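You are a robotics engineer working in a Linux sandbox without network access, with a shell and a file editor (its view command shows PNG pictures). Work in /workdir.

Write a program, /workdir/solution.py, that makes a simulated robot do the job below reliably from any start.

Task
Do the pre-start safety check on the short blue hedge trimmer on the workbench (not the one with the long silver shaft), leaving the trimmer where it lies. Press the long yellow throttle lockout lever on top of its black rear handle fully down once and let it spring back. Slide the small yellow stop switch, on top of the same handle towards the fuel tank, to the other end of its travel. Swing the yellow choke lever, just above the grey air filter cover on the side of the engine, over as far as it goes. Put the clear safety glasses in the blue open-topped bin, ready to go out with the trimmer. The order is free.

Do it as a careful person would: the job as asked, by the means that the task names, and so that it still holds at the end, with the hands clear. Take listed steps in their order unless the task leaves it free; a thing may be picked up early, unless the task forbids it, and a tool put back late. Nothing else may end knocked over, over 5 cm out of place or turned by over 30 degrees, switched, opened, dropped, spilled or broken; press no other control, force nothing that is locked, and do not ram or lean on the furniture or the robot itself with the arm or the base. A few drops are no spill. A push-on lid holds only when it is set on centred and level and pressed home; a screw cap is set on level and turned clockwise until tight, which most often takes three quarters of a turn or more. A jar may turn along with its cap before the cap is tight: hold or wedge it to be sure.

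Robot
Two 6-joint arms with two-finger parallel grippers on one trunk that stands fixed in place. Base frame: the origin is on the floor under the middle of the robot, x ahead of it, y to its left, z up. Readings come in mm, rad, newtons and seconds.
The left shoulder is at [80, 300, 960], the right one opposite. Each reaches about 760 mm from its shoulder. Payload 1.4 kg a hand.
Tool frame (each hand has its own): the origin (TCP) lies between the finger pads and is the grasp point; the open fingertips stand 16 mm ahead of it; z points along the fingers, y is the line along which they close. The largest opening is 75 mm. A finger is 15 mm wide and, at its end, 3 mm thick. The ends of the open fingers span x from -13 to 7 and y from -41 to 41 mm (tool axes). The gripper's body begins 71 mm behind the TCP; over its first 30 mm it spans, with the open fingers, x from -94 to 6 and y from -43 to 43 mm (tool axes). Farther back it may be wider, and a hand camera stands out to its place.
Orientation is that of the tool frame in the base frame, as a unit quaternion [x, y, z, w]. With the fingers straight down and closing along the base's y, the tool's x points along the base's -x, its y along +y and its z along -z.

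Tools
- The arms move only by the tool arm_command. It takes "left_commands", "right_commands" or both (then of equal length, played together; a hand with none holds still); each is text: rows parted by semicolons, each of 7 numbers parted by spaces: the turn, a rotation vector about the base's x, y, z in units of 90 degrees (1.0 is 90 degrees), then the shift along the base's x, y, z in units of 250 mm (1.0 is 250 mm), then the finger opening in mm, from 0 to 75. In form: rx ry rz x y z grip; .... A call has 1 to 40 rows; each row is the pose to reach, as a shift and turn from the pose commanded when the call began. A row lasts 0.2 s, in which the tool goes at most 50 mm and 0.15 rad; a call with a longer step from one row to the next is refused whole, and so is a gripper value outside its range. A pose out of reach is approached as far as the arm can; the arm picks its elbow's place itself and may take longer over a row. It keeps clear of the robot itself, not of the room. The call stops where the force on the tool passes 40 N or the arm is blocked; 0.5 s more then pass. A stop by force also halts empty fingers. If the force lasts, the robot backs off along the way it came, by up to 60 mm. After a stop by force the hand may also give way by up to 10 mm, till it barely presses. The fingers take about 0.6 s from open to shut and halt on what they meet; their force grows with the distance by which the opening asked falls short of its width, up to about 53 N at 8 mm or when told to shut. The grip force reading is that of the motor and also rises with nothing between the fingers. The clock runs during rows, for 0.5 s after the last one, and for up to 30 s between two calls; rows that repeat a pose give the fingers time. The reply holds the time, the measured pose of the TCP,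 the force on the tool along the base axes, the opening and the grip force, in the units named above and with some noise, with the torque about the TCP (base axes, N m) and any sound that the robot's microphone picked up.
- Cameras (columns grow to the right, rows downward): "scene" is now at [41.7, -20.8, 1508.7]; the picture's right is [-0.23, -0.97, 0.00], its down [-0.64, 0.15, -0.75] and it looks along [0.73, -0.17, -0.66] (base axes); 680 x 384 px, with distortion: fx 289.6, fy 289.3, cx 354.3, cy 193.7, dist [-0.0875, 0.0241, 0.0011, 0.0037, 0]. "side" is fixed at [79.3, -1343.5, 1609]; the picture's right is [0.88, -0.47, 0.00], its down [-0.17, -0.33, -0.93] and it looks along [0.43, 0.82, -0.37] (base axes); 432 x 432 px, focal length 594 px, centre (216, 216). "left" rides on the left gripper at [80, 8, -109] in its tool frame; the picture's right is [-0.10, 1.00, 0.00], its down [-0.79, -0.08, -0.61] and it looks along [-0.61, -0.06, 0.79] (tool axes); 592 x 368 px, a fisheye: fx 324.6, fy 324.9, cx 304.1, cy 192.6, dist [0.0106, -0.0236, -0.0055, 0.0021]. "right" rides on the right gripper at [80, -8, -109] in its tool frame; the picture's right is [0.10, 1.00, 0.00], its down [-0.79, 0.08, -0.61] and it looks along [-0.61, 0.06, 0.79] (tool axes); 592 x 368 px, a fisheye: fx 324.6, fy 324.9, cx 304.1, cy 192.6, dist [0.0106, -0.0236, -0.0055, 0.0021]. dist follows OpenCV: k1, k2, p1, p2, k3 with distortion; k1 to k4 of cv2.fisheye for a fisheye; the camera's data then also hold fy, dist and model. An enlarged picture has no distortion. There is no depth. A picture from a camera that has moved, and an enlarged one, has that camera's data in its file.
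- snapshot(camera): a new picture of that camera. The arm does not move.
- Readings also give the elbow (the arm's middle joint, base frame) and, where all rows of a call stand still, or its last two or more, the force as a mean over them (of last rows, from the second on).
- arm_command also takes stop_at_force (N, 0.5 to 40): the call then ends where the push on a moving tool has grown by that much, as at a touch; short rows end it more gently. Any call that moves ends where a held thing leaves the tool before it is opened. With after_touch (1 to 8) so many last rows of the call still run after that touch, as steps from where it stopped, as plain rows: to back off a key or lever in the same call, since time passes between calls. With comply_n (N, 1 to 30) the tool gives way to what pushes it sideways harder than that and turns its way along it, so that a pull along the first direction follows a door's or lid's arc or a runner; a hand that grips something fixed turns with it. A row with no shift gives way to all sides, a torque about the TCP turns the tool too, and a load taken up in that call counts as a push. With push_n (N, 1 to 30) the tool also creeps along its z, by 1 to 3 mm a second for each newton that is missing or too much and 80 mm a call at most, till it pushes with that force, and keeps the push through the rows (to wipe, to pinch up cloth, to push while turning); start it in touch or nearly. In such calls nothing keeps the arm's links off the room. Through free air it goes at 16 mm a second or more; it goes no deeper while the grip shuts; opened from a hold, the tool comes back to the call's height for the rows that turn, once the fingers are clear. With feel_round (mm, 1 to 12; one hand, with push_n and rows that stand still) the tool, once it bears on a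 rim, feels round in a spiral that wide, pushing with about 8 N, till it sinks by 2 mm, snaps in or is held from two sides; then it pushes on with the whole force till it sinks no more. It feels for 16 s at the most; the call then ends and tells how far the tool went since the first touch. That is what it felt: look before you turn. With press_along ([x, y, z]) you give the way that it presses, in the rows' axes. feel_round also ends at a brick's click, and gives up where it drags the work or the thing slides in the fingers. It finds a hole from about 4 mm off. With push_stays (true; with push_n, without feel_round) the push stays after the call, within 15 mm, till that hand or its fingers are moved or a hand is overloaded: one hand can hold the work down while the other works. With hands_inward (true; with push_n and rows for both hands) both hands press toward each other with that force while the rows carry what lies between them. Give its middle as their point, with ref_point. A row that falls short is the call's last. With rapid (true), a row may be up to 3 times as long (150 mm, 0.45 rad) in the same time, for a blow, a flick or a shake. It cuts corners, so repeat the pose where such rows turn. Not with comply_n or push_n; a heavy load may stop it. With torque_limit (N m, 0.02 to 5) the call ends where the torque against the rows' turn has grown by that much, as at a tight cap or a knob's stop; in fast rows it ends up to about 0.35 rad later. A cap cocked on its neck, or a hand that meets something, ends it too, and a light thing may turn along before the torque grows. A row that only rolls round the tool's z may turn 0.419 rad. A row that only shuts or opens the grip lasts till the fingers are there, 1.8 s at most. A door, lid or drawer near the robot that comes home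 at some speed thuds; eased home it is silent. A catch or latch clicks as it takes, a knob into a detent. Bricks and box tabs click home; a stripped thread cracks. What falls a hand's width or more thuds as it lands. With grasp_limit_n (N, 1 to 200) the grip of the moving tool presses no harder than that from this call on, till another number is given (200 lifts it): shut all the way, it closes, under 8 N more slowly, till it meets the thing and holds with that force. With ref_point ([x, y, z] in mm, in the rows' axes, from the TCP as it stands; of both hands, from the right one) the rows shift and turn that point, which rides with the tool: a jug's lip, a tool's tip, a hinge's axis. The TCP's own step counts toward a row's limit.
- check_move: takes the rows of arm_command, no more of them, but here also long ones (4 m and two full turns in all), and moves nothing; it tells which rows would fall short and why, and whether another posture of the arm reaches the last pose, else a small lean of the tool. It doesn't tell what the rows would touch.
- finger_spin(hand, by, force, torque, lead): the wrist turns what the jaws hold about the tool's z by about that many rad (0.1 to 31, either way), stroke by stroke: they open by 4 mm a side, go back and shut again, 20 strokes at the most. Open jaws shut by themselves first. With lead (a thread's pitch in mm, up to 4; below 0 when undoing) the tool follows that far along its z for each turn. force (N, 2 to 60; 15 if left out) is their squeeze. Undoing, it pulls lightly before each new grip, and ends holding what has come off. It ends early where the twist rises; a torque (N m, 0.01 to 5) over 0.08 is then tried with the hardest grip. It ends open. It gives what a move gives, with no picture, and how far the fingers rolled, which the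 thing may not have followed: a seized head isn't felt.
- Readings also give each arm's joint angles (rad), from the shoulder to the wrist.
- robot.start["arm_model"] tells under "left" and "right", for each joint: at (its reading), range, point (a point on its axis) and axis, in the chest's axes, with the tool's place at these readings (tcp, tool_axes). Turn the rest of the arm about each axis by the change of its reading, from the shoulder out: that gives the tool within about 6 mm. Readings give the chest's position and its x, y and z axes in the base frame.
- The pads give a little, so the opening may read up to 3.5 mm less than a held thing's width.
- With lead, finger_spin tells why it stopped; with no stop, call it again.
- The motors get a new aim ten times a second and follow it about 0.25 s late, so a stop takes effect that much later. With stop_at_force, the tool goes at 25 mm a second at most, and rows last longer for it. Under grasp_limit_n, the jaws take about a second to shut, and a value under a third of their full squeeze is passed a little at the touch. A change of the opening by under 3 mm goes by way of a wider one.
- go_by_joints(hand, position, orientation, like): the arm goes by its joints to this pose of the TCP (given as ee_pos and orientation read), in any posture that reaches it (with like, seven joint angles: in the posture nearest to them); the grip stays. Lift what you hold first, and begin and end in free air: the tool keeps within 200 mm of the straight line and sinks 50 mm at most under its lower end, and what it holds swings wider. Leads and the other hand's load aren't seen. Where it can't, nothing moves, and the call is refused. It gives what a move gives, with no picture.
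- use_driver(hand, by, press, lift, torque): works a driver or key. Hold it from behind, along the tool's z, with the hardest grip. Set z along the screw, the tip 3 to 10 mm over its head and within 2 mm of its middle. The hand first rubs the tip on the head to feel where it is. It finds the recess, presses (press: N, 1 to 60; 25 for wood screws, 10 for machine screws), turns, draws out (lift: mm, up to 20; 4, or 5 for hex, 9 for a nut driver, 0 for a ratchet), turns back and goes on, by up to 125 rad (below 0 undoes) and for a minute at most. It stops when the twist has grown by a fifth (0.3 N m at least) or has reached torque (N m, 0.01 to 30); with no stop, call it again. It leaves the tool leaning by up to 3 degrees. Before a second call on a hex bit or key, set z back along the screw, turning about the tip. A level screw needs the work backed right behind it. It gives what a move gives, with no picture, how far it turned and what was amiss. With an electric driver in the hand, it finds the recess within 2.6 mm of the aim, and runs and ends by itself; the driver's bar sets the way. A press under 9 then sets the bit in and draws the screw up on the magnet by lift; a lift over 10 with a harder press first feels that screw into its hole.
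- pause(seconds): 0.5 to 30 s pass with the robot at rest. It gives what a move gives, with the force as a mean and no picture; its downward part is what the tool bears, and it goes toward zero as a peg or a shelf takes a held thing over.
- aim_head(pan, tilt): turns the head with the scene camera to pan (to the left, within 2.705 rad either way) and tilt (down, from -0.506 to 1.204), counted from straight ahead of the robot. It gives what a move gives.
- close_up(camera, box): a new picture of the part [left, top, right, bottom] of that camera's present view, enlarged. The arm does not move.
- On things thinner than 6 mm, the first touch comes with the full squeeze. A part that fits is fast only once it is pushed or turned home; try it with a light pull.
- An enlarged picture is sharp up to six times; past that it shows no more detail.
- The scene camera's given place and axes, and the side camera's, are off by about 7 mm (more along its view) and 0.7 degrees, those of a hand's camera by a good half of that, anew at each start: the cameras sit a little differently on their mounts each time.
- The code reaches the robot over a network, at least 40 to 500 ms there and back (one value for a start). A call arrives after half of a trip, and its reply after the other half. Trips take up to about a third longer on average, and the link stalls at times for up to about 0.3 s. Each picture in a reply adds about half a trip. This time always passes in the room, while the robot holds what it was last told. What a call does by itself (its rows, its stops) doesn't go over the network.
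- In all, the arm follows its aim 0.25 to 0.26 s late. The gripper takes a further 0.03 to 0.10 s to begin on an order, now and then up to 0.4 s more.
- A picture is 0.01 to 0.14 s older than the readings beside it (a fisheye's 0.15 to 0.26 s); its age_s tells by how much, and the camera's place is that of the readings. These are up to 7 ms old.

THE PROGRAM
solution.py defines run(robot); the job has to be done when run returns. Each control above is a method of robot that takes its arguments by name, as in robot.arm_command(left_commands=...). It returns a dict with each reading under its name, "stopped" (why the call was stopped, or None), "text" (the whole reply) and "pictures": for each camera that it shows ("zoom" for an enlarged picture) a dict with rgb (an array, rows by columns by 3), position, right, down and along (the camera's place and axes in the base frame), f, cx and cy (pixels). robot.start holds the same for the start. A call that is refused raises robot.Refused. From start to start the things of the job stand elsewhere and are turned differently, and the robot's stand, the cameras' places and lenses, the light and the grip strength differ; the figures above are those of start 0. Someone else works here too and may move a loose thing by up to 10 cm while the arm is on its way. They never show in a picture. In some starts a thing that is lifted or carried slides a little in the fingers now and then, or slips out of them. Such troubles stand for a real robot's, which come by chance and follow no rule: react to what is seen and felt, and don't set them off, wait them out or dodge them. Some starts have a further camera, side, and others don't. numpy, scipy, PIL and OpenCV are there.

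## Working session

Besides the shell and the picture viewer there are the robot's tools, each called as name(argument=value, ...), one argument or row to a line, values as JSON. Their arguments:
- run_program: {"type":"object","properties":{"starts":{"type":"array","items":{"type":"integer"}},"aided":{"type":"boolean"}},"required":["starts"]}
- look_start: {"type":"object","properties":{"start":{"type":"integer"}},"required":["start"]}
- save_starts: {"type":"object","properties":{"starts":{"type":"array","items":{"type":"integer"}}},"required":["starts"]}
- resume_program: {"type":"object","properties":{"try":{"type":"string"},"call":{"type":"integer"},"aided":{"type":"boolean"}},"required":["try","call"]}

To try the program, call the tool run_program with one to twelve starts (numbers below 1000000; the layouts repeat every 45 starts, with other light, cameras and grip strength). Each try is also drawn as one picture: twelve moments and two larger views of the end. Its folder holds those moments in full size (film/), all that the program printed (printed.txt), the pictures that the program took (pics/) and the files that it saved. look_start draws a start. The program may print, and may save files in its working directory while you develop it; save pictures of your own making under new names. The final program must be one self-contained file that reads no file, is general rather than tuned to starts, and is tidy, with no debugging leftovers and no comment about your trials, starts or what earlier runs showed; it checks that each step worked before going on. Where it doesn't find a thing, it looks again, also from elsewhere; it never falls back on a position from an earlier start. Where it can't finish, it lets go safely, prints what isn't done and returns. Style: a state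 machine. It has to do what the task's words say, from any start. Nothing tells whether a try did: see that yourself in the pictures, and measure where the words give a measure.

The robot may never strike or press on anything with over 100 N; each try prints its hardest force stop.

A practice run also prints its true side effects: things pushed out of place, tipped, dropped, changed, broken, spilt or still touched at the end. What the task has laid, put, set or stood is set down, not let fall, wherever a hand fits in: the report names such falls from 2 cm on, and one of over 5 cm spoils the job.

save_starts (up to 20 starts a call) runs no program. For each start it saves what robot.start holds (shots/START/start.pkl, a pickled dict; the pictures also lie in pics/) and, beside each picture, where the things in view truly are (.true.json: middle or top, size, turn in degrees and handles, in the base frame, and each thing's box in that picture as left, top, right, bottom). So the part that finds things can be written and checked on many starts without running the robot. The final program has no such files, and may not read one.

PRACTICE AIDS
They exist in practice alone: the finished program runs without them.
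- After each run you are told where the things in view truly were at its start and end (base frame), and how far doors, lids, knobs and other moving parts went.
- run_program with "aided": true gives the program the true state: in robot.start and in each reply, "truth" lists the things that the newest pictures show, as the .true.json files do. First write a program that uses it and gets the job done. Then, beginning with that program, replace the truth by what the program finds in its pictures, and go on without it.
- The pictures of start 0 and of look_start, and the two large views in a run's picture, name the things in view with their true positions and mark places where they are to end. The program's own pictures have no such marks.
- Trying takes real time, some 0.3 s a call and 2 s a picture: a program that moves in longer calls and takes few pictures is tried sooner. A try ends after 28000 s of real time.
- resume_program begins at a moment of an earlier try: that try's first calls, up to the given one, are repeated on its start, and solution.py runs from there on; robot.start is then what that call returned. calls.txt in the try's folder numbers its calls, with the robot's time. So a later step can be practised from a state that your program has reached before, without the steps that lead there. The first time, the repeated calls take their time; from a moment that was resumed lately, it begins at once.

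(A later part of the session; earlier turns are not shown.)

```bash
cd /workdir/dev; cat src/38_plan.py
```

```text
# ---------------------------------------------------------------- planning the glasses' way
#
# A "room" is a list of (pose, boxes) to keep clear of. A "load" is the glasses' pose in the tool frame.

GROUND = vec([-2000, 2000, -2000, 2000, -500, 0])
BENCH = Pose(np.eye(3), BENCH_Z * UP), GROUND
EMPTY_GAP = 1.2
STAND_OFF = 70                  # how far back the hand first looks at the glasses
LIFTS = (12, 30, 55, 90, 130)   # the heights at which the way into the bin is checked
LEANS = vec(0, -10, 10, -20, 20)
GRIPS = {    # for each of the RESTS: where along the lens to grip, how far down the fingers, and the openings before and after
    0: ((0, 16, 30, 41, 48), -6, 24, 16), 180: ((28, 36, 44), -6, 24, 16),
    90: ((44, 50), 8, 66, 56), -90: ((28, 36, 44), -4, 66, 56)}


def clearance(room, centres, radii):
    gaps = [(box_distance(place.local(centres), boxes) - radii).min(-1) for place, boxes in room]
    return np.nan_to_num(np.min(gaps, 0), nan=-100)


def shortfall(value, needed, liked):
    """A cost that is mild below what is liked and steep below what is needed."""
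    return 0.6 * np.maximum(liked - value, 0) + 20 * np.maximum(needed - value, 0)


@functools.cache
def grips(rest):
    """Ways to grip the glasses from above: across the upper edge of a standing lens, or by both edges of a lying one.

    Returns the hand's poses in their frame, each at all LEANS, and how tightly the fingers fit."""
    places, depth, gap, _ = GRIPS[rest]
    x, flip, dip = grid_of(np.unique(np.outer(places, [-1, 1])), (0, 180), range(30, 109, 6)).T[..., None]
    brow, standing = BROW[np.abs(BROW[:, 0] - x).argmin(1), None], rest % 180 == 0
    edge = brow[..., :3] + UP * ((lens_foot(x) - brow[..., 2]) * abs(rest) / 180)[..., None]
    level = turn("z", standing * bearing(brow[..., 3:])) @ turn("x", -rest) @ turn("z", flip)
    axes = level @ turn("x", LEANS) @ turn("y", 90 + dip)
    hands = Pose(axes, edge + 10 * axes[:, :1, :, 2] - axes @ vec((depth - 9) / 3, 0, depth + 10))
    between = hands.local(np.vstack([BROW[:, :3], LENS_FOOT] if standing else [BROW[:, :3], LENS_FOOT, BEHIND_LENS]))
    room = np.maximum(outside_fingers(between, gap), gap / 2 - np.abs(between[..., 1])).min(-1) - 2
    if standing:
        room = np.minimum(room, outside_fingers(hands.local(BEHIND_LENS), gap).min(-1) - 3)
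    return hands, 3 * shortfall(room, 3, 9) + 0.3 * np.abs(LEANS) + 0.05 * np.abs(x)


def bench_top(view, place):
    """A mask of the bright surface round the place, up to where the dark frame and the floor begin."""
    red, around = view.rgb[..., 0], view.project(place + grid_of(span(150, 15), span(150, 15), [0]))
    bright = (red > 0.72 * np.percentile(sample(red, around), 60)).astype(np.uint8)
    patches = cv2.connectedComponents(cv2.morphologyEx(bright, cv2.MORPH_OPEN, np.ones((3, 3))))[1].astype(np.float32)
    counts = np.bincount(sample(patches, around, cv2.INTER_NEAREST).astype(int), minlength=2)
    return cv2.morphologyEx((patches == 1 + counts[1:].argmax()).astype(np.float32), cv2.MORPH_CLOSE, np.ones((7, 7)))


def free_spots(view, room, glasses, base):
    """Poses for the glasses in easy reach of a shoulder, where the head sees bare bench under and round them."""
    radius, aside, yaw = grid_of(range(340, 600, 30), span(36, 4), range(0, 360, 15)).T
    middle, turns = glasses(GLASSES_MIDDLE) * [1, 1, 0] + BENCH_Z * UP, turn("z", yaw)
    places = vec(*base[:2], BENCH_Z) + turn("z", bearing(middle - base) + aside)[..., 0] * radius[:, None]
    spots = Pose(turns @ glasses.R, places + turns @ (glasses.p - middle))
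    ground = Pose(turns @ turn("z", glasses.yaw), places)(grid_of(span(105, 15), span(75, 15), [0]))
    bare = sample(bench_top(view, middle), view.project(ground)).mean(1) > 0.97
    return spots[bare & (clearance(room[1:], spots(GLASSES), 0) > 35)]


class Transfer:
    """A plan for one arm to take the glasses to the bin.

    `grip` is the hand's pose in the glasses' frame and `release` that in the bin's frame. If no grip
    at their present place suits the bin, `stage` is the hand's pose for setting them down at a handier one."""

    def __init__(self, arm, room, glasses, bin_pose, spots):
        self.arm, self.room, self.bin_pose, self.rng = arm, room, bin_pose, np.random.default_rng(0)
        self.rest = min(RESTS, key=lambda rest: norm(turn("x", rest)[2] - glasses.R[2]))
        self.open_gap, self.release_gap = GRIPS[self.rest][2:]
        hands, picking, self.stage = grips(self.rest)[0], self.grip_costs(glasses), None
        self.starts = self.hands_in_bin()
        cost, chosen, self.release = self.best_release(picking.min(1))
        note("direct", round(min(cost, 1e4)), len(spots.p))  #DEV
        if cost > 75 and len(spots.p):
            spots = spots[self.rng.permutation(len(spots.p))[:300]]
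            setting = np.array([self.grip_costs(spot) for spot in spots])
            moving = picking.min(1) + setting.min(2)
            regripping = moving.min(1, keepdims=True) + setting.min(2)
            staged, second, release = self.best_release(regripping.min(0))
            note("staged", round(min(staged, 1e4)), describe(arm, room, None, bin_pose, hands[second, 0], hands[second, 0].inverse(), release) if release else "")  #DEV
            if staged < cost - 10:
                spot = regripping[:, second].argmin()
                cost, chosen = staged, moving[spot].argmin()
                self.stage = spots[spot] @ hands[chosen, setting[spot, chosen].argmin()]
                note("stage", spots[spot](GLASSES_MIDDLE).round(), round(spots[spot].yaw), arm.posture_at(self.stage).round())  #DEV
        if cost > 500:
            raise Trouble("there is no way to take the glasses to the bin")
        self.grip, self.load = hands[chosen, picking[chosen].argmin()], hands[chosen, 0].inverse()
        note("plan", self.rest, round(cost), round(picking[chosen].min()), describe(arm, room, glasses, bin_pose, self.grip, self.load, self.release or self.grip))  #DEV

    def grip_costs(self, glasses):
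        """How tight it is to come to each of the grips and to lift the glasses, and how little is seen."""
        arm, (hands, costs) = self.arm, grips(self.rest)
        costs = np.where((costs < 40) & (arm.ease(glasses @ hands) > 0), costs, np.inf)
        near = np.isfinite(costs)
        hands, poses = hands[near], glasses @ hands[near]
        way = [poses.backed(distance) for distance in (0, 30, STAND_OFF)] + [arm.raised(poses, h) for h in (25, 55)]
        gap = np.min([clearance(self.room, *arm.spheres(pose, self.open_gap)) for pose in way], 0)
        seen = arm.can_see(hands.backed(30).local(GLASSES_LINES))
        for place, boxes in self.room:
            seen &= ~behind_boxes(place.local(way[1](HAND_CAMERA))[:, None], place.local(glasses(GLASSES_LINES)), boxes)
        costs[near] += (shortfall(gap, 5, 12) + shortfall(np.min([arm.ease(pose) for pose in way], 0), 3, 9)
                        + shortfall(30 * seen.mean(1), 18, 30))
        return costs

    def hand_cost(self, hands):
        """How tight it is for the arm to come down to these poses in the bin; only at the end may it come close.

        The fingers should be side by side there, or the glasses would stay lying on the lower one."""
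        arm, poses = self.arm, self.bin_pose @ hands
        gaps = [clearance(self.room, *arm.spheres(arm.raised(poses, h), self.release_gap)) for h in (0, *LIFTS)]
        return (shortfall(gaps[0], 1, 3) + shortfall(np.min(gaps[1:], 0), 8, 16) + shortfall(arm.ease(poses), 5, 8)
                + shortfall(-np.abs(elevation(poses.R[..., 1])), -24, -10))

    def load_cost(self, hands, load):
        """Rates hands at these poses in the bin: the glasses should touch the floor, keep clear of the
        walls and lie as flat as can be."""
        points = hands(load(GLASSES))
        low = points[..., 2].min(-1) - BIN_FLOOR
        propped = hands(load(GLASSES_MIDDLE))[..., 2] - GLASSES_MIDDLE[2] - BIN_FLOOR
        inside = (vec(70, 110) - np.abs(points[..., :2]).max(-2)).min(-1)
        return (np.maximum(propped, 0) + shortfall(elevation(hands.R @ load.R @ turn("x", self.rest)[2]), 25, 40)
                + shortfall(low, 0, 2) + shortfall(-low, -12, -2) + shortfall(inside, 5, 12))

    def hands_in_bin(self, count=80000):
        """A random choice of the poses that the hand can take in or just over the bin, and their costs."""
        arm, bin_pose = self.arm, self.bin_pose
        axes = turn("z", bearing(bin_pose.p - arm.base) - bin_pose.yaw)
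        for axis, low, high in (("y", 90, 195), ("x", -55, 55), ("z", -110, 110)):
            axes = axes @ turn(axis, self.rng.uniform(low, high, count))
        hands = at_tip(axes, self.rng.uniform([-62, -110, 12], [62, 105, 135], (count, 3)))
        hands = hands[(arm.ease(bin_pose @ hands) > 4) & (np.abs(elevation(hands.R[..., 1])) < 26)][:9000]
        hands = hands[clearance(self.room, *arm.spheres(bin_pose @ hands, self.release_gap)) > 1][:2500]
        return hands, self.hand_cost(hands)

    def improved(self, hand, load, freedom=1.0):
        """Nudges the hand's pose in the bin towards the gentlest release; returns its cost and the pose."""
        for size in np.geomspace(freedom, 0.1, 12):
            noise = np.vstack([np.zeros(6), self.rng.normal(size=(120, 6)) * size])
            tries = at_tip(Rotation.from_rotvec(0.15 * noise[:, :3]).as_matrix() @ hand.R, hand(TIP) + 12 * noise[:, 3:])
            lifted = [self.arm.raised(self.bin_pose @ tries, height)(load(GLASSES)) for height in LIFTS]
            walls = np.min([clearance([(self.bin_pose, BIN_WALLS)], points, 2) for points in lifted], 0)
            costs = self.hand_cost(tries) + self.load_cost(tries, load) + shortfall(walls, 3, 8)
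            hand = tries[costs.argmin()]
        return costs.min(), hand

    def best_release(self, grip_costs):
        """Chooses a grip together with a release; returns their cost, the grip's number and the release."""
        (hands, tightness), loads = self.starts, grips(self.rest)[0][:, 0].inverse()
        rough = {grip: tightness + self.load_cost(hands, loads[grip]) for grip in np.flatnonzero(grip_costs < 200)}
        plans = [(np.inf, 0, None)]
        for grip in sorted(rough, key=lambda grip: grip_costs[grip] + rough[grip].min())[:10] if len(tightness) else ():
            cost, release = self.improved(hands[rough[grip].argmin()], loads[grip])
            plans.append((grip_costs[grip] + cost, grip, release))
        return min(plans, key=lambda plan: plan[0])

    def adapt(self, room, bin_pose, freedom):
        """Adapts the release to where the bin has been seen and to how the glasses sit in the fingers."""
        self.room, self.bin_pose = room, bin_pose
        cost, self.release = self.improved(self.release, self.load, freedom)
        note("replan", round(cost), describe(self.arm, room, None, bin_pose, self.load.inverse(), self.load, self.release))  #DEV
        if cost > 500:
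            raise Trouble("the glasses cannot be set down gently in the bin")

    def over_bin(self, height):
        return self.arm.raised(self.bin_pose @ self.release, height)
```

```bash
cd /workdir/dev; cat src/30_arm.py src/35_find.py
```

```text
# ---------------------------------------------------------------- arms
#
# A posture is six joint angles in degrees: swing, shoulder, elbow, wrist pitch, wrist yaw, roll.

LIMITS = vec([-145, 145], [-60, 115], [22, 172], [-85, 85], [-85, 85], [-115, 115])
SHOULDER, UPPER_ARM, FOREARM, WRIST_LINK = vec(20, 0, 0), vec(0, 0, 264), vec(-60, 0, 245), vec(0, 0, 74)
WRIST = vec(-44, 0, -166.3)    # where the last two joints meet, in the tool frame
TIP = vec(6, 0, 16)            # the lower corner of the shut fingertips, in the tool frame
PAD = vec(-5, 0, -6)           # between the middles of the pads
HAND_CAMERA = vec(80, 0, -109)
PLAY = vec(0.13, 0.4, 0.32, 0.32, 0.24, 0.2)    # how far each joint trails its aim through friction
FOLDED, TUCKED, RAISED = (-17, 83, 79, 0, 0), (-38, 142, 0, 0, 0), (-17, 83, -5, 0, 0)


def at_tip(axes, tip):
    return Pose(axes, tip - axes @ TIP)


def hand_spheres(gap):
    """The hand as spheres [x, y, z, radius] in the tool frame."""
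    finger = [(13, [1], 3), (0, [3, -9], 3), (-15, [1, -12, -24], 5),
              (-35, [-4, -25, -45], 10), (-58, [-8, -35, -60, -80], 15)]
    spheres = [[x, side * (gap / 2 + half), z, half]
               for z, xs, half in finger for x in xs for side in (-1, 1)]
    spheres += [[x, y, -86, 20] for x in (-78, -44, -10) for y in (-32, 0, 32)]
    spheres += [[-44, 0, z, 36] for z in (-120, -145, -166)]
    spheres += [[80, 0, -112, 26], [45, 0, -118, 14], [15, 0, -118, 14]]
    return np.array(spheres, float)


def outside_fingers(points, gap):
    """How far points in the tool frame lie outside the wedge that two fingers and their gap make up."""
    x, y, back = points[..., 0], np.abs(points[..., 1]), TIP[2] - points[..., 2]
    edge = np.interp(back, [0, 16, 31, 51, 74], [-5, -13, -29, -55, -95])
    return np.max([-back, x - 7, (edge - x) / 1.25, y - gap / 2 - 2.5 - back / 4], 0)


def between(a, b, share):
    return Pose(rotation(rotvec_of(b.R @ a.R.T) * share) @ a.R, a.p + (b.p - a.p) * share)


def rows_needed(a, b, step, twist=0.115):
    return max(norm(b.p - a.p) / step, norm(rotvec_of(b.R @ a.R.T)) / min(twist, step / 150))


def rows_through(start, goals, *limits):
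    """Poses on the straight way through the goals, no farther apart than the limits allow."""
    poses = []
    for a, b in zip([start, *goals], goals):
        count = max(1, int(np.ceil(rows_needed(a, b, *limits))))
        poses += [between(a, b, (i + 1) / count) for i in range(count)]
    return poses


class Arm:
    """One arm with its gripper and camera; poses are given as the readings give them."""

    def __init__(self, robot, side):
        self.robot, self.side = robot, side
        outward = 1 if side == "left" else -1
        self.base = robot.start["chest position"] + vec(60, 300 * outward, 0)
        self.rests = [(70 * outward, *FOLDED), (-30 * outward, *TUCKED), (105 * outward, *FOLDED)]
        self.camera_shift = None
        self.lead = np.zeros(6)
        self.read(robot.start)
        self.grip = float(np.clip(self.gap, 0, 75))
        self.aim, self.trail = self.pose, []    # the pose as commanded, and earlier ones to go back by
        self.first_view = self.pose, View(robot.start["pictures"][side])
        mask_hand(self.first_view[1], self.pose, 20)

    def forward(self, q):
        """The tool's pose in this posture, and the places of the elbow and the two wrist joints."""
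        q = np.moveaxis(q, -1, 0)
        plane = turn("z", q[0])
        pitches = plane @ turn("y", np.cumsum(q[1:4], 0))
        links = [axes @ link for axes, link in zip(pitches, (UPPER_ARM, FOREARM, WRIST_LINK))]
        joints = self.base + plane @ SHOULDER + np.cumsum(links, 0)
        axes = pitches[-1] @ turn("x", q[4]) @ turn("z", q[5])
        return Pose(axes, joints[-1] - axes @ WRIST), joints

    def posture_at(self, pose):
        """The posture that puts the tool there, whatever the joints' limits; NaN if too far."""
        wrist = pose(WRIST) - self.base
        back = turn("z", -bearing(wrist))
        axes = back @ pose.R
        pitch = (bearing(axes[..., ::-2, 2]) + 60) % 360 - 60
        yaw, roll = -np.degrees(np.arcsin(np.clip(axes[..., 1, 2], -1, 1))), bearing(axes[..., 1, 1::-1])
        end = apply(back, wrist) - SHOULDER - turn("y", pitch) @ WRIST_LINK
        a, b, c = norm(UPPER_ARM), norm(FOREARM), norm(end)
        cosine = (c * c - a * a - b * b) / (2 * a * b)
        bend = np.arccos(np.where(np.abs(cosine) < 1, cosine, np.nan))
        shoulder = bearing(end[..., ::-2]) - np.degrees(np.arctan2(b * np.sin(bend), a + b * np.cos(bend)))
        elbow = np.degrees(bend) - bearing(FOREARM[::-2])
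        return np.stack([bearing(wrist), shoulder, elbow, pitch - shoulder - elbow, yaw, roll], -1)

    def ease(self, pose):
        """How many degrees the tightest joint has to spare there; below zero if out of reach."""
        q = self.posture_at(pose)
        return np.nan_to_num(np.minimum(q - LIMITS[:, 0], LIMITS[:, 1] - q).min(-1), nan=-90)

    def raised(self, pose, height):
        """The pose after the shoulder alone has lifted the fingertips by about `height` mm."""
        angle = np.degrees(height / norm((pose(TIP) - self.base)[..., :2]))
        return self.forward(self.posture_at(pose) - angle[..., None] * np.eye(6)[1])[0]

    def pointing_at(self, point):
        """The pose that brings the fingertips nearest to the point by the wrist alone."""
        q, wrist = self.posture_at(self.pose), np.eye(6)[3:5]
        slope = np.stack([self.forward(q + e)[0](TIP) - self.pose(TIP) for e in wrist], 1)
        return self.forward(q + np.linalg.lstsq(slope, point - self.pose(TIP), rcond=None)[0] @ wrist)[0]

    def spheres(self, pose, gap):
        """The hand and forearm as centres in the base frame and radii."""
        hand = hand_spheres(gap)
        elbow, end, wrist = self.forward(self.posture_at(pose))[1]
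        forearm = np.stack([*np.linspace(wrist, end, 3), *np.linspace(end, elbow, 6)[1:]], -2)
        return np.concatenate([pose(hand[:, :3]), forearm], -2), np.r_[hand[:, 3], np.full(8, 38)]

    def can_see(self, points):
        """Which points in the tool frame the hand's camera shows, past the nearly shut fingers."""
        pose, view = self.first_view
        return view.shows(view.project(pose(points)))

    def read(self, reply):
        own = {key[len(self.side) + 1:]: value for key, value in reply.items()
               if key.startswith(self.side + "_")}
        self.pose = Pose(Rotation.from_quat(own["orientation"]).as_matrix(), own["ee_pos"])
        self.force = np.array(own["wrist_force"], float)  #DEV
        self.gap = own["finger_gap"]

    def lead_on(self, poses):
        """The poses with each joint led a little in the way that it turns, to make up for friction."""
        aims, first, q = [], self.lead, self.posture_at(self.pose)
        for pose in poses:
            q, before = self.posture_at(pose), q
            if np.isfinite(q - before).all():
                play = PLAY + vec(0, 0.6, 0, 0, 0, 0) * max(0, np.sin(np.radians(q[1])))
                self.lead = np.clip(self.lead + 3 * (q - before), -play, play)
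                pose = self.forward(q + self.lead - first)[0]
            aims.append(pose)
        return aims

    def play(self, poses, grip=None, **options):
        """Runs the poses as rows."""
        self.grip = self.grip if grip is None else grip
        origin, poses = self.pose, rows_through(self.pose, self.lead_on(poses), 49, 0.145)
        for first in range(0, len(poses), 40):
            part = poses[first:first + 40]
            rows = [np.r_[rotvec_of(pose.R @ origin.R.T) / (np.pi / 2), (pose.p - origin.p) / 250,
                          self.grip] for pose in part]
            text = "; ".join(" ".join(f"{value:.5f}" for value in row) for row in rows)
            reply = self.robot.arm_command(**{self.side + "_commands": text}, **options)
            self.read(reply)
            self.reply = reply  #DEV
            if "out of reach" in reply["text"] or reply["stopped"]: note("  !!", reply["stopped"], [l for l in reply["text"].split("\n") if "out of reach" in l])  #DEV
            if "sound" in reply["text"].lower(): note("  ~~", [l for l in reply["text"].split("\n") if "sound" in l.lower()])  #DEV
            if reply["stopped"]:
                self.aim = self.pose
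                raise Trouble(f"the {self.side} arm was stopped: {reply['stopped']}")
            self.aim = Pose(part[-1].R @ origin.R.T @ self.aim.R, self.aim.p + part[-1].p - origin.p)
            origin = part[-1]

    def move(self, *goals, step=35, hold=0, **options):
        """Straight through the goals, at most `step` mm a row."""
        if not all(np.isfinite(goal.p).all() for goal in goals):
            raise Trouble(f"the place is out of the {self.side} arm's reach")
        self.play(rows_through(self.pose, goals + goals[-1:] * hold, step), **options)

    def set_fingers(self, grip, force=200):
        self.move(self.pose, grip=grip, hold=3, grasp_limit_n=force)

    def mark(self):
        """Notes this pose as a step on the way out of a tight place."""
        if not self.trail:
            self.aim = self.pose
        self.trail.append(self.aim)

    def steer(self, *goals, step=12):
        """As move, after a mark: any push that has built up since then is taken off on the way."""
        self.pose = self.aim
        self.move(*goals, step=step)

    def retrace(self):
        """Goes back through the noted poses."""
        if self.trail:
            way, self.trail = self.trail[::-1], []
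            self.steer(*way)

    def path(self, *postures):
        """The tool's poses on the way through the postures, evenly by the joints."""
        q = [self.posture_at(self.pose)]
        for goal in np.array(postures, float):
            coarse = self.forward(np.linspace(q[-1], goal, 9))[0]
            count = 8 * max(rows_needed(coarse[i], coarse[i + 1], 38) for i in range(8))
            q += list(np.linspace(q[-1], goal, int(np.ceil(count - 1e-3)) + 1)[1:])
        return self.forward(np.array(q[1:] or q))[0]

    def look(self):
        """A picture from the hand's camera, with the part that the hand covers marked blind."""
        reply = self.robot.snapshot(camera=self.side)
        LAST["truth"] = reply.get("truth", [])  #DEV
        view = View(reply["pictures"][self.side])
        view.eye = view.eye + self.pose.R @ self.camera_shift
        mask_hand(view, self.pose, self.gap)
        return view


def mask_hand(view, tool, gap):
    finger = vec([7, 0, 16], [-5, 0, 16], [7, 3, 16], [7, 11, -15], [7, 0, -50], [7, 30, -50],
                 [-75, 0, -50], [-75, 30, -50])
    parts = [(finger + [0, gap / 2, 0]) * [1, side, 1] for side in (-1, 1)]
    parts.append(box_corners([-44, 0, -80], [50, 24 + gap / 2, 10]))
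    for corners in parts:
        hull = cv2.convexHull(view.project(tool(corners)).round().astype(np.int32))
        cv2.fillConvexPoly(view.blind, hull, 1)
        cv2.polylines(view.blind, [hull], True, 1, 8)


def camera_shift(view, tool, gap):
    """How far the hand's camera sits off its given place, judged by the two open fingertips."""
    shade, rows, sides = np.log(view.rgb[..., 1] + 10), [], []
    size = int(9 * view.pixels_per_mm(tool.p))
    for side in (-1, 1):
        underside = (vec([6, 0, 16], [6, 2, 16], [7, 10, -20], [7, 0, -20]) + [0, gap / 2, 0]) * [1, side, 1]
        corners = view.project(tool(underside))
        apex = corners[:2].mean(0)
        pattern = np.full((2 * size + 1, 2 * size + 1), 255, np.uint8)
        cv2.fillConvexPoly(pattern, (16 * (corners - apex + size)).astype(np.int32), 0, cv2.LINE_AA, 4)
        around = span(2.2 * size, 1)
        patch = cv2.getRectSubPix(shade, (len(around), len(around)), apex.tolist())
        scores = cv2.matchTemplate(patch, pattern.astype(np.float32), cv2.TM_CCOEFF_NORMED)
        peak = peak_of(scores)
        if peak is None or scores.max() < 0.6:
            return None
        ray = view.rays(apex + peak - (len(scores) - 1) / 2)[0] @ tool.R
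        rows.append(np.eye(3) - np.outer(ray, ray))
        sides.append(rows[-1] @ (underside[:2].mean(0) - tool.local(view.eye)))
    return np.linalg.lstsq(np.vstack(rows), np.concatenate(sides), rcond=None)[0]


class Head:
    def __init__(self, robot):
        self.robot = robot
        self.view = View(robot.start["pictures"]["scene"])

    def face(self, point):
        """Turns to the point and returns the whole view."""
        direction = unit(point - self.view.eye)
        self.robot.aim_head(pan=float(np.radians(bearing(direction))), tilt=min(1.2, float(np.arcsin(-direction[2]))))
        self.view = View(self.robot.snapshot(camera="scene")["pictures"]["scene"])
        return self.view

    def zoom(self, point, width):
        """An enlarged picture, about `width` mm wide, round the point."""
        size = self.view.size
        if not self.view.shows(self.view.project(point), size[1] / 4):
            self.face(point)
        half = size * min(0.49, width * self.view.pixels_per_mm(point) / size[0] / 2)
        middle = np.clip(self.view.project(point), half, size - half)
        box = np.r_[middle - half, middle + half].astype(int).tolist()
        reply = self.robot.close_up(camera="scene", box=box)
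        LAST["truth"] = reply.get("truth", [])  #DEV
        return View(reply["pictures"]["zoom"])


# ---------------------------------------------------------------- finding and following things
#
# `search` finds a thing anew in a picture and has the head check it closely; `track` follows it in
# a picture from a hand. Both tell whether they recognised it.

def grounded(view, pose, points):
    """The pose moved along the line of sight till the lowest of its points is on the bench."""
    ray = pose(points.mean(0)) - view.eye
    return pose.shifted(ray * (BENCH_Z - pose(points)[:, 2].min()) / ray[2])


def share_seen(view, pose, points, agreeing, least=30):
    return len(agreeing) / max(least, view.shows(view.project(pose(points))).sum())


class Trimmer:
    name, boxes = "trimmer", TRIMMER_BOXES

    def __init__(self):
        self.pose = None
        self.states = {"switch": 0.0, "choke": 0.0}

    @staticmethod
    def guess(view):
        places = grid_of(span(1000, 12), span(1000, 12), [BENCH_Z])
        places = places[(norm(places[:, :2]) < 1000) & (places[:, 0] > 200) & view.shows(view.project(places))]
        return search_bench(view, trimmer_marks(view, 2), Pose(np.eye(3), np.zeros(3)), places, span(60, 10), 12)[0]

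    def search(self, view, head):
        before, self.pose = self.pose, self.guess(view)
        close = head.zoom(self.pose([0, 0, 100]), 600)
        if not self.track(close, vec(0, 0, 100), 16, unsure=("switch", "choke")):
            self.pose = before
            return False
        self.states.update({name: self.state_of(close, name) for name in ("switch", "choke")})
        self.pose = grounded(close, self.pose, np.zeros((1, 3)))
        return True

    def track(self, view, target, reach=0, unsure=()):
        cues = trimmer_cues({name: state for name, state in self.states.items() if name not in unsure})
        pivot = self.pose(target)
        fits = [refine(view, self.pose, cues, reaches, pivot, slack)
                for reaches, slack in (((3, 2, 2), (2, 0.7)), ((7, 4, 2, 2), (4, 1.5)))]
        if reach:
            marks = trimmer_marks(view, 3 * view.pixels_per_mm(pivot))
            for depth in span(reach, 15):
                shifts = grid_of(span(reach, 4), span(reach, 4), [depth]) @ view.axes
                guess = best_match(view, marks, self.pose, shifts)[0]
                fits.append(refine(view, guess, cues, (8, 5, 3, 2), pivot, (15, 4 if reach > 20 else 1.5)))
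        pose, agreeing = max(fits, key=lambda fit: fit[1][:, 6].sum())
        found = agreeing[:, 6].sum() > max(20, 0.55 * cues(view, pose, 4)[:, 6].sum())
        log(self, view, pose, f"{agreeing[:, 6].sum():.0f}/{cues(view, pose, 4)[:, 6].sum():.0f}", found, target=target, reach=reach, unsure=unsure)  #DEV
        if found:
            self.pose = pose
        return found

    def state_of(self, view, name):
        """The share of its travel at which the control covers the yellow in the picture best."""
        covered = functools.partial(self.covered, view, yellowness(view.rgb) - 0.2, name)
        note(f"   {name} {max(np.linspace(0, 1.2, 49), key=covered):.2f}", " ".join(f"{covered(s):.0f}" for s in np.linspace(0, 1.2, 7)))  #DEV
        return max(np.linspace(0, 1, 41), key=covered)

    def lever_is_up(self, view):
        note("  lever area", round(self.covered(view, yellowness(view.rgb), "lever", 0)))  #DEV
        return self.covered(view, yellowness(view.rgb), "lever", 0) > 65

    def covered(self, view, image, name, state):
        """The sum of the image over the part's silhouette, in square mm."""
        corners = self.pose(part_corners(name, state))
        mask = view.silhouette(corners, PARTS[name][1]) * (1 - view.blind)
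        return (mask * image).sum() / view.pixels_per_mm(corners[0]) ** 2


class Bin:
    name, boxes = "bin", BIN_BOXES

    def __init__(self):
        self.pose = None

    @staticmethod
    def fit(view, pose, reach, yaws):
        """Tries the bin round the pose and fits the likeliest placements. Returns the best one, how
        well it covers the blue and the share of its outline that is seen."""
        rate = bin_overlap(view, pose(BIN_MIDDLE), 190 + reach)
        guesses = [pose.turned(turn("z", yaw), pose.p).shifted(shift) for yaw in yaws
                   for shift in grid_of(span(reach, 20), span(reach, 20), [0])]
        fits = []
        for guess in [pose, *sorted(guesses, key=rate)[-5:]]:
            for reaches, slack in (((25, 14, 7), (15, 3)), ((10, 5, 3), (8, 1.5))):
                guess, agreeing = refine(view, guess, bin_cues, reaches, guess(BIN_MIDDLE), slack)
            fits.append((guess, rate(guess), share_seen(view, guess, bin_outline(view, guess)[0], agreeing)))
        return max(fits, key=lambda fit: fit[1] + 0.2 * fit[2] - 0.1 * np.tanh(norm(fit[0].p - pose.p) / 50))

    def search(self, view, head):
        """Takes a close look at each large blue patch within reach."""
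        _, _, stats, middles = cv2.connectedComponentsWithStats((blueness(view.rgb) > 0.5).astype(np.uint8))
        for area, middle in sorted(zip(stats[1:, cv2.CC_STAT_AREA], middles[1:]), key=lambda patch: -patch[0]):
            place = view.on_level(middle, BENCH_Z + BIN_MIDDLE[2])[0]
            if area > 9000 * view.pixels_per_mm(place) ** 2 and norm(place[:2]) < 1200:
                close = head.zoom(place, 560)
                pose, overlap, share = self.fit(close, Pose(np.eye(3), place - BIN_MIDDLE), 60, range(0, 360, 12))
                log(self, close, pose, f"{overlap:.2f}/{share:.2f}", overlap > 0.7 and share > 0.55)  #DEV
                if overlap > 0.7 and share > 0.55:
                    self.pose = grounded(close, pose, np.zeros((1, 3)))
                    return True
        return False

    def track(self, view, reach):
        pose, overlap, share = self.fit(view, self.pose, reach, span(reach / 4, 12))
        found = overlap > 0.7 and share > (0.6 if reach > 20 else 0.45)
        log(self, view, pose, f"{overlap:.2f}/{share:.2f}", found, reach=reach)  #DEV
        if found:
            self.pose = pose
        return found

    def holds(self, point):
        return box_distance(self.pose.local(point), BIN_BLOCK) < 0

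    def floor_seen(self, eye):
        """How much of the space just over the floor can be seen from there."""
        return 1 - behind_boxes(self.pose.local(eye), BIN_INSIDE, BIN_WALLS).mean()

    def shows_contents(self, view):
        """Whether something pale lies inside, against the blue of the walls and the floor."""
        pixels = grid_of(*(np.arange(0, size, 2.0) for size in view.size))
        eye, rays = self.pose.local(view.eye), view.rays(pixels) @ self.pose.R
        inside = (behind_boxes(eye, eye + 900 * rays, vec([-62, 62, -105, 100, 0, 50]))
                  & ~behind_boxes(eye, eye + 900 * rays, BIN_LABEL + [-6, 6, -4, 0, -6, 6]))
        pale = inside & view.shows(pixels) & (sample(blueness(view.rgb), pixels) < 0.3)
        note("  pale", round(4 * pale.sum() / view.pixels_per_mm(self.pose.p) ** 2), round(self.floor_seen(view.eye), 2))  #DEV
        return 4 * pale.sum() > 150 * view.pixels_per_mm(self.pose.p) ** 2


class Glasses:
    name, boxes = "glasses", vec([-73, 73, -21, 34, 0, 44])

    def __init__(self):
        self.pose = None

    @staticmethod
    def fit(view, guesses, shifts, yaws, slack):
        """Searches round each guess and fits the likeliest; returns the best pose and the share that agrees."""
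        scale = np.median([view.pixels_per_mm(guess(GLASSES_MIDDLE)) for guess in guesses])
        images = ridges(view, scale)
        soft, sharp, fits = glasses_marks(images, 4 * scale), glasses_marks(images, 1.5 * scale), []
        matches = [best_match(view, soft, guess, shifts, yaws) for guess in guesses]
        for pose, _ in sorted(matches, key=lambda match: -match[1])[:8]:
            nudges = grid_of(span(7, 1.4), span(7, 1.4), [0]) @ view.facing(pose.p)
            pose = best_match(view, sharp, pose, nudges, span(6, 2))[0]
            pose, agreeing = refine(view, pose, glasses_cues(images), (6, 4, 3, 2), pose(GLASSES_MIDDLE), slack)
            fits.append((pose, share_seen(view, pose, GLASSES_LINES, agreeing, 55)))
        return max(fits, key=lambda fit: fit[1])

    def search(self, view, head):
        places = grid_of(span(1100, 90), span(1100, 90), [BENCH_Z])
        places = places[(norm(places[:, :2]) < 1100) & view.shows(view.project(places + GLASSES_MIDDLE), -30)]
        for rest in RESTS:
            pose, share = self.fit(view, [resting(rest, place) for place in places],
                                   grid_of(span(45, 6), span(45, 6), [0]), range(0, 360, 8), (8, 2))
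            log(self, view, pose, f"{share:.2f} rest {rest}", share > 0.5)  #DEV
            if share > 0.5 and self.confirm(head, pose(GLASSES_MIDDLE)):
                return True
        return False

    def confirm(self, head, place):
        """Takes a close look at the place, for the glasses lying in any way."""
        view = head.zoom(place, 300)
        pose, share = self.fit(view, [resting(rest, place).turned(turn("z", yaw), place) for rest in RESTS
                                      for yaw in range(0, 360, 30)],
                               grid_of(span(36, 4), span(36, 4), [0]), span(12, 6), (8, 3))
        log(self, view, pose, f"{share:.2f} up {pose.R[2].round(2)}", share > 0.6)  #DEV
        if share > 0.6:
            self.pose = grounded(view, pose, GLASSES)
        return share > 0.6

    def near_fit(self, view, pivot):
        images = ridges(view, view.pixels_per_mm(self.pose(GLASSES_MIDDLE)))
        pose, agreeing = refine(view, self.pose, glasses_cues(images), (7, 4, 2.5, 2), pivot, (4, 2))
        return pose, share_seen(view, pose, GLASSES_LINES, agreeing)

    def track(self, view, target, reach=0):
        fits = [self.near_fit(view, self.pose(target))]
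        if reach:
            axes = view.facing(self.pose(GLASSES_MIDDLE))
            fits.append(self.fit(view, [self.pose.shifted(depth * axes[2]) for depth in span(reach, 10)],
                                 grid_of(span(reach, 3), span(reach, 3), [0]) @ axes, span(8, 4), (10, 4)))
        pose, share = max(fits, key=lambda fit: fit[1])
        log(self, view, pose, f"{share:.2f}", share > 0.5, target=target, reach=reach)  #DEV
        if share > 0.5:
            self.pose = pose
        return share > 0.5

    def track_held(self, view, tool):
        """Follows the glasses in the fingers; the farther they seem to have slid or swung, the plainer it must be."""
        def trust(fit):
            return fit[1] - min(0.25, 0.012 * norm(fit[0](GLASSES) - self.pose(GLASSES)).max())

        swung = [self.pose.turned(rotation(np.radians(angle) * tool.R[:, 1]), tool.p) for angle in span(70, 7)]
        slid = grid_of(span(18, 3), span(3, 3), span(18, 3)) @ tool.R.T
        best = max(self.near_fit(view, tool.p), self.fit(view, swung, slid, (0,), (8, 6)), key=trust)
        log(self, view, best[0], f"held {best[1]:.2f}/{trust(best):.2f}", trust(best) > 0.52)  #DEV
        if trust(best) > 0.52:
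            self.pose = best[0]
```

```bash
cd /workdir/dev; cat src/10_geom.py src/15_fit.py
```

```text
import collections
import contextlib
import functools
import itertools

import cv2
import numpy as np
from scipy.interpolate import CubicSpline
from scipy.spatial.transform import Rotation

UP = np.array([0.0, 0.0, 1.0])
BENCH_Z = 920.0


class Trouble(Exception):
    """A step could not be carried out."""


# ---------------------------------------------------------------- geometry

def vec(*values):
    return np.array(values, float)


def norm(v):
    return np.linalg.norm(v, axis=-1)


def unit(v):
    return v / np.maximum(norm(v), 1e-9)[..., None]


def rotation(rotvec):
    return cv2.Rodrigues(np.asarray(rotvec, float))[0]


def rotvec_of(matrix):
    return Rotation.from_matrix(matrix).as_rotvec()


def turn(axis, degrees):
    """The matrix of a turn about an axis; a stack of them for an array of angles."""
    cross = np.cross(np.eye(3), np.eye(3)["xyz".index(axis)])
    angle = np.radians(degrees)[..., None, None]
    return np.eye(3) + np.sin(angle) * cross + (1 - np.cos(angle)) * (cross @ cross)


def apply(matrices, vectors):
    return np.einsum("...ij,...j->...i", matrices, vectors)


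def orthonormal(matrix):
    u, _, vt = np.linalg.svd(np.asarray(matrix, float))
    return u @ vt


def bearing(v):
    return np.degrees(np.arctan2(v[..., 1], v[..., 0]))


def elevation(v):
    return np.degrees(np.arctan2(v[..., 2], norm(v[..., :2])))


def tool_axes(heading, dip, roll=0.0):
    """Fingers pointing along `heading`, `dip` below level; at roll 0 the camera hangs below."""
    return turn("z", heading) @ turn("y", 90 + dip) @ turn("z", roll)


class Pose:
    """A rigid placement, or a stack of them; calling it takes points from its frame to the outer one."""

    def __init__(self, axes, origin):
        self.R = np.asarray(axes, float)
        self.p = np.asarray(origin, float)

    def __call__(self, points):
        points = np.asarray(points, float)
        return points @ self.R.swapaxes(-1, -2) + (self.p if points.ndim == 1 else self.p[..., None, :])

    def __matmul__(self, other):
        return Pose(self.R @ other.R, apply(self.R, other.p) + self.p)

    def __getitem__(self, index):
        return Pose(self.R[index], self.p[index])

    def local(self, points):
        return self.inverse()(points)

    def inverse(self):
        back = self.R.swapaxes(-1, -2)
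        return Pose(back, -apply(back, self.p))

    def shifted(self, shift):
        return Pose(self.R, self.p + shift)

    def backed(self, distance):
        return self.shifted(-distance * self.R[..., 2])

    def turned(self, matrix, about):
        return Pose(matrix @ self.R, about + matrix @ (self.p - about))

    @property
    def yaw(self):
        return bearing(self.R[:, 0])


def box_corners(centre, half, tilt=0.0):
    signs = np.array(list(itertools.product((-1, 1), repeat=3)))
    return signs * half @ turn("x", tilt).T + centre


def box_distance(points, boxes):
    """Signed distance from each point to the nearest of the boxes [x0, x1, y0, y1, z0, z1]."""
    nearest, coordinates = np.inf, np.moveaxis(points, -1, 0)
    for box in boxes:
        out = [np.maximum(low - c, c - high) for c, (low, high) in zip(coordinates, box.reshape(3, 2))]
        apart = np.sqrt(sum(np.maximum(o, 0) ** 2 for o in out))
        nearest = np.minimum(nearest, apart + np.minimum(np.maximum.reduce(out), 0))
    return nearest


def behind_boxes(eye, points, boxes):
    """Which of the points the boxes hide from the eye."""
    ray = (points - eye)[..., None, :] + 1e-9
    a, b = ((boxes[:, end::2] - eye[..., None, :]) / ray for end in (0, 1))
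    enter, leave = np.minimum(a, b).max(-1), np.maximum(a, b).min(-1)
    return ((enter < leave) & (enter > 0) & (enter < 1)).any(-1)


# ---------------------------------------------------------------- pictures

class View:
    """A picture together with the camera that took it."""

    def __init__(self, picture):
        self.rgb = np.asarray(picture["rgb"], np.float32)
        self.size = np.array(self.rgb.shape[1::-1])
        self.eye = np.array(picture["position"], float)
        self.axes = orthonormal([picture["right"], picture["down"], picture["along"]])
        self.focal = vec(picture["f"], picture.get("fy", picture["f"]))
        self.centre = vec(picture["cx"], picture["cy"])
        self.fisheye = picture.get("model") == "fisheye"
        self.dist = np.array(picture.get("dist", np.zeros(5)), float)
        self.blind = np.zeros(self.rgb.shape[:2], np.uint8)

    def yellow_edges(self):
        return edge_rating((self.rgb[..., :2].min(-1) - self.rgb[..., 2]) / 12, yellowness(self.rgb))

    def blue_edges(self):
        return edge_rating((self.rgb[..., 2] - self.rgb[..., 0]) / 12, blueness(self.rgb))

    def bin_edges(self):
        return edge_rating((self.rgb[..., 2] - self.rgb[..., 0]) / 12, 2 * coolness(self.rgb))

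    def project(self, points):
        x, y, z = np.moveaxis((np.asarray(points, float) - self.eye) @ self.axes.T, -1, 0)
        if self.fisheye:
            r = np.hypot(x, y) + 1e-9
            angle = np.arctan2(r, z)
            scale = angle * np.polyval([*self.dist[3::-1], 1], np.minimum(angle, 1.3) ** 2) / r
            u, v = x * scale, y * scale
        else:
            k1, k2, p1, p2, k3 = self.dist
            x, y = (np.clip(c / np.maximum(z, 1e-3), -3, 3) for c in (x, y))
            r2 = x * x + y * y
            radial = np.polyval([k3, k2, k1, 1], np.minimum(r2, 3))
            u = x * radial + 2 * p1 * x * y + p2 * (r2 + 2 * x * x)
            v = y * radial + p1 * (r2 + 2 * y * y) + 2 * p2 * x * y
        return np.stack([u, v], -1) * self.focal + self.centre

    def rays(self, pixels):
        flat = ((np.asarray(pixels, float) - self.centre) / self.focal).reshape(-1, 1, 2)
        undistort = cv2.fisheye.undistortPoints if self.fisheye else cv2.undistortPoints
        flat = undistort(flat, np.eye(3), self.dist).reshape(-1, 2)
        return unit(np.c_[flat, np.ones(len(flat))] @ self.axes)

    def on_level(self, pixels, z):
        """Where the rays through the pixels meet the level plane at height z."""
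        rays = self.rays(pixels)
        return self.eye + rays * ((z - self.eye[2]) / np.minimum(rays[:, 2], -1e-3))[:, None]

    def facing(self, point):
        """The camera's axes, turned to look at the point."""
        along = unit(point - self.eye)
        right = unit(np.cross(self.axes[1], along))
        return np.array([right, np.cross(along, right), along])

    def pixels_per_mm(self, points):
        offset = np.asarray(points, float) - self.eye
        return self.focal[0] / (norm(offset) if self.fisheye else np.abs(offset @ self.axes[2]))

    def silhouette(self, corners, radius):
        """A mask of the convex body that has these corners and is rounded by the radius."""
        mask, hull = np.zeros_like(self.blind), cv2.convexHull((16 * self.project(corners)).astype(np.int32))
        cv2.fillConvexPoly(mask, hull, 1, shift=4)
        return cv2.polylines(mask, [hull], True, 1, max(1, int(2 * radius * self.pixels_per_mm(corners[0]))), shift=4)

    def shows(self, pixels, margin=2):
        inside = ((pixels >= margin) & (pixels <= self.size - 1 - margin)).all(-1)
        return inside & (sample(self.blind, pixels, cv2.INTER_NEAREST) == 0)


def sample(image, pixels, how=cv2.INTER_LINEAR):
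    """The image's values at an array of pixel positions; zero outside it."""
    shape, count = pixels.shape[:-1], pixels[..., 0].size
    grid = np.zeros(((count // 1000 + 1) * 1000, 2), np.float32)
    grid[:count] = pixels.reshape(-1, 2)
    values = cv2.remap(image, grid.reshape(-1, 1000, 2), None, how)
    return values.reshape(-1, *image.shape[2:])[:count].reshape(shape + image.shape[2:])


def ramp(values, low, high):
    return np.clip((values - low) / (high - low), 0, 1).astype(np.float32)


def blur(image, sigma):
    return cv2.GaussianBlur(image, (0, 0), sigma)


def yellowness(rgb):
    r, g, b = np.moveaxis(rgb, -1, 0)
    return ramp((np.minimum(r, g) - b) / (g + 12), 0.42, 0.6) * ramp(g / (r + 5), 0.5, 0.6)


def blueness(rgb):
    r, _, b = np.moveaxis(rgb, -1, 0)
    return ramp((b - r) / (b + 15), 0.12, 0.3)


def coolness(rgb):
    """One for blue and zero for wood; a blue wall that mirrors the wood lies between."""
    r, _, b = np.moveaxis(rgb, -1, 0)
    return (blueness(rgb) + ramp((b - r) / (b + 15), -0.45, -0.1)) / 2


def darkness(rgb):
    value = rgb.max(-1)
    return ramp(value / np.percentile(value, 80), 0.4, 0.22)


def peak_of(scores):
    """The (column, row) of the highest score, to a fraction of a cell, or None at the border."""
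    row, col = np.unravel_index(scores.argmax(), scores.shape)
    if not (0 < row < scores.shape[0] - 1 and 0 < col < scores.shape[1] - 1):
        return None
    lines = scores[row, col - 1:col + 2], scores[row - 1:row + 2, col]
    return vec(col, row) + [0.5 * (a - c) / min(a - 2 * b + c, -1e-9) for a, b, c in lines]


# ---------------------------------------------------------------- fitting models to pictures
#
# A "mark" is (image, points): the image is high where those points of a thing should show.
# A "cue" is a row [x, y, z, nu, nv, place, weight]: this point of the thing was seen at that
# place along the picture's direction (nu, nv).

def grid_of(*axes):
    return np.stack(np.meshgrid(*axes, indexing="ij"), -1).reshape(-1, len(axes))


def span(reach, step):
    return np.arange(-(reach // step), reach // step + 0.5) * step


def best_match(view, marks, pose, shifts, yaws=(0,)):
    """Tries the pose with every shift and yaw; returns the best one and its score (up to 1)."""
    best, top = pose, -np.inf
    for yaw in yaws:
        turned = Pose(turn("z", yaw) @ pose.R, pose.p)
        scores = 0
        for image, points in marks:
            pixels = view.project(turned(points) + shifts[:, None])
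            scores += np.where(view.shows(pixels), sample(image, pixels), 0.2).mean(1) / len(marks)
        if scores.max() > top:
            best, top = turned.shifted(shifts[scores.argmax()]), scores.max()
    return best, top


def search_bench(view, marks, pose, shifts, yaws, step):
    """As best_match, then closing in on the best placement from a grid `step` mm wide."""
    pose, score = best_match(view, marks, pose, shifts, yaws)
    for size in (step / 2, step / 5):
        shifts = grid_of(span(3 * size, size), span(3 * size, size), [0])
        pose, score = best_match(view, marks, pose, shifts, span(3, 1) * size / step * 5)
    return pose, score


def outline(view, pose, corners, spacing=2.5):
    """Points on the silhouette of a convex part, with their outward directions in the picture."""
    pixels = view.project(pose(corners))
    hull = cv2.convexHull(pixels.astype(np.float32), returnPoints=False).ravel()
    starts, ends = corners[hull], corners[np.roll(hull, -1)]
    lengths = norm(pixels[np.roll(hull, -1)] - pixels[hull]) / view.pixels_per_mm(pose(starts))
    along = np.arange(spacing / 2, lengths.sum(), spacing)
    side = np.searchsorted(np.cumsum(lengths), along)
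    share = 1 - (np.cumsum(lengths)[side] - along) / lengths[side]
    points = starts[side] + (ends - starts)[side] * share[:, None]
    return points, across(view, pose, points, unit(ends - starts)[side])


def across(view, pose, points, tangents):
    step = unit(view.project(pose(points + tangents)) - view.project(pose(points)))
    return step[:, ::-1] * [1, -1]


def line_cues(view, pose, points, normals, respond, reach, swell=0.0, weight=0.5):
    """Looks along each normal for the peak of `respond`, which rates profiles of the picture."""
    if not len(points):
        return np.zeros((0, 7))
    scale = view.pixels_per_mm(pose(points))
    centres = view.project(pose(points)) + normals * (swell * scale)[:, None]
    pitch = max(0.5, np.median(scale) / 4)
    steps = span(reach * np.median(scale) + 7 * pitch, pitch)
    pixels = centres[:, None] + steps[:, None] * normals[:, None]
    rating = respond(pixels) * view.shows(pixels)
    rating = (rating * np.exp(-0.4 * (steps / steps[-1]) ** 2))[:, 5:-5]
    peak = rating[:, 1:-1].argmax(1)
    before, at, after = (rating[np.arange(len(peak)), peak + i] for i in range(3))
    found = (at > 1) & (at >= np.maximum(before, after))
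    offset = steps[6 + peak] + pitch * 0.5 * (before - after) / np.minimum(before - 2 * at + after, -1e-6)
    place = (view.project(pose(points)) * normals).sum(1) + offset
    return np.c_[points, normals, place, np.full(len(place), weight)][found]


def edge_rating(strength, presence):
    """Rates the steps on a profile where a colour ends."""
    def respond(pixels):
        level, there = sample(strength, pixels), sample(presence, pixels)
        drop = np.roll(level, 2, 1) - np.roll(level, -2, 1)
        return drop * (np.roll(there, 5, 1) - np.roll(there, -5, 1) > 0.4)
    return respond


def disc_cues(view, pose, discs, reach):
    """Finds bright or dark discs [x, y, z, radius, sign] that face along the thing's -x."""
    shade, cues = np.log(view.rgb[..., 1] + 10), []
    for *centre, radius, sign in discs:
        if not view.shows(view.project(pose(centre)), 8) or unit(centre - pose.local(view.eye))[0] < 0.55:
            continue
        inner, outer = span(1.7 * radius, 1 / 3), span(1.7 * radius + reach + 0.7, 1 / 3)
        patch = grid_of([0], outer, outer).reshape(len(outer), len(outer), 3)
        patch = sample(shade, np.clip(view.project(pose(centre + patch)), 0, view.size - 1))
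        disc = sign * np.clip(2 * (radius - np.hypot(inner, inner[:, None])), -1, 1)
        scores = cv2.matchTemplate(patch, disc.astype(np.float32), cv2.TM_CCOEFF_NORMED)
        peak = peak_of(scores)
        if peak is not None and scores.max() > 0.68:
            dz, dy = (peak - (len(scores) - 1) / 2) / 3
            u, v = view.project(pose(centre + vec(0, dy, dz)))
            cues += [[*centre, 1, 0, u, 2.5], [*centre, 0, 1, v, 2.5]]
    return np.reshape(cues, (-1, 7))


def misfit(view, pose, cues):
    """How far each cue lies from the model, in mm."""
    points = pose(cues[:, :3])
    return ((view.project(points) * cues[:, 3:5]).sum(1) - cues[:, 5]) / view.pixels_per_mm(points)


def refine(view, pose, find_cues, reaches, pivot, slack):
    """Fits the pose to the picture, letting it go by about `slack` (mm, degrees) about the pivot.

    Returns the pose and the cues that agree with it."""
    spread = np.repeat([slack[0], np.radians(slack[1])], 3)

    def moved(change):
        return pose.turned(rotation(change[3:] * spread[3:]), pivot).shifted(change[:3] * spread[:3])

    change = np.zeros(6)
    for reach in reaches:
        cues = find_cues(view, moved(change), reach)
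        if len(cues) < 6:
            return pose, cues[:0]
        for width in reach * vec(1, 0.5, 0.3, 0.25, 0.25):
            errors = misfit(view, moved(change), cues)
            slope = np.stack([misfit(view, moved(change + 0.01 * e), cues) - errors for e in np.eye(6)], 1) * 100
            weights = (cues[:, 6] / max(0.5, reach / 4)) ** 2 / (1 + (errors / width) ** 2) ** 2
            change -= np.linalg.solve(slope.T * weights @ slope + np.eye(6), slope.T * weights @ errors + change)
    return moved(change), cues[np.abs(misfit(view, moved(change), cues)) < reaches[-1] / 2]
```

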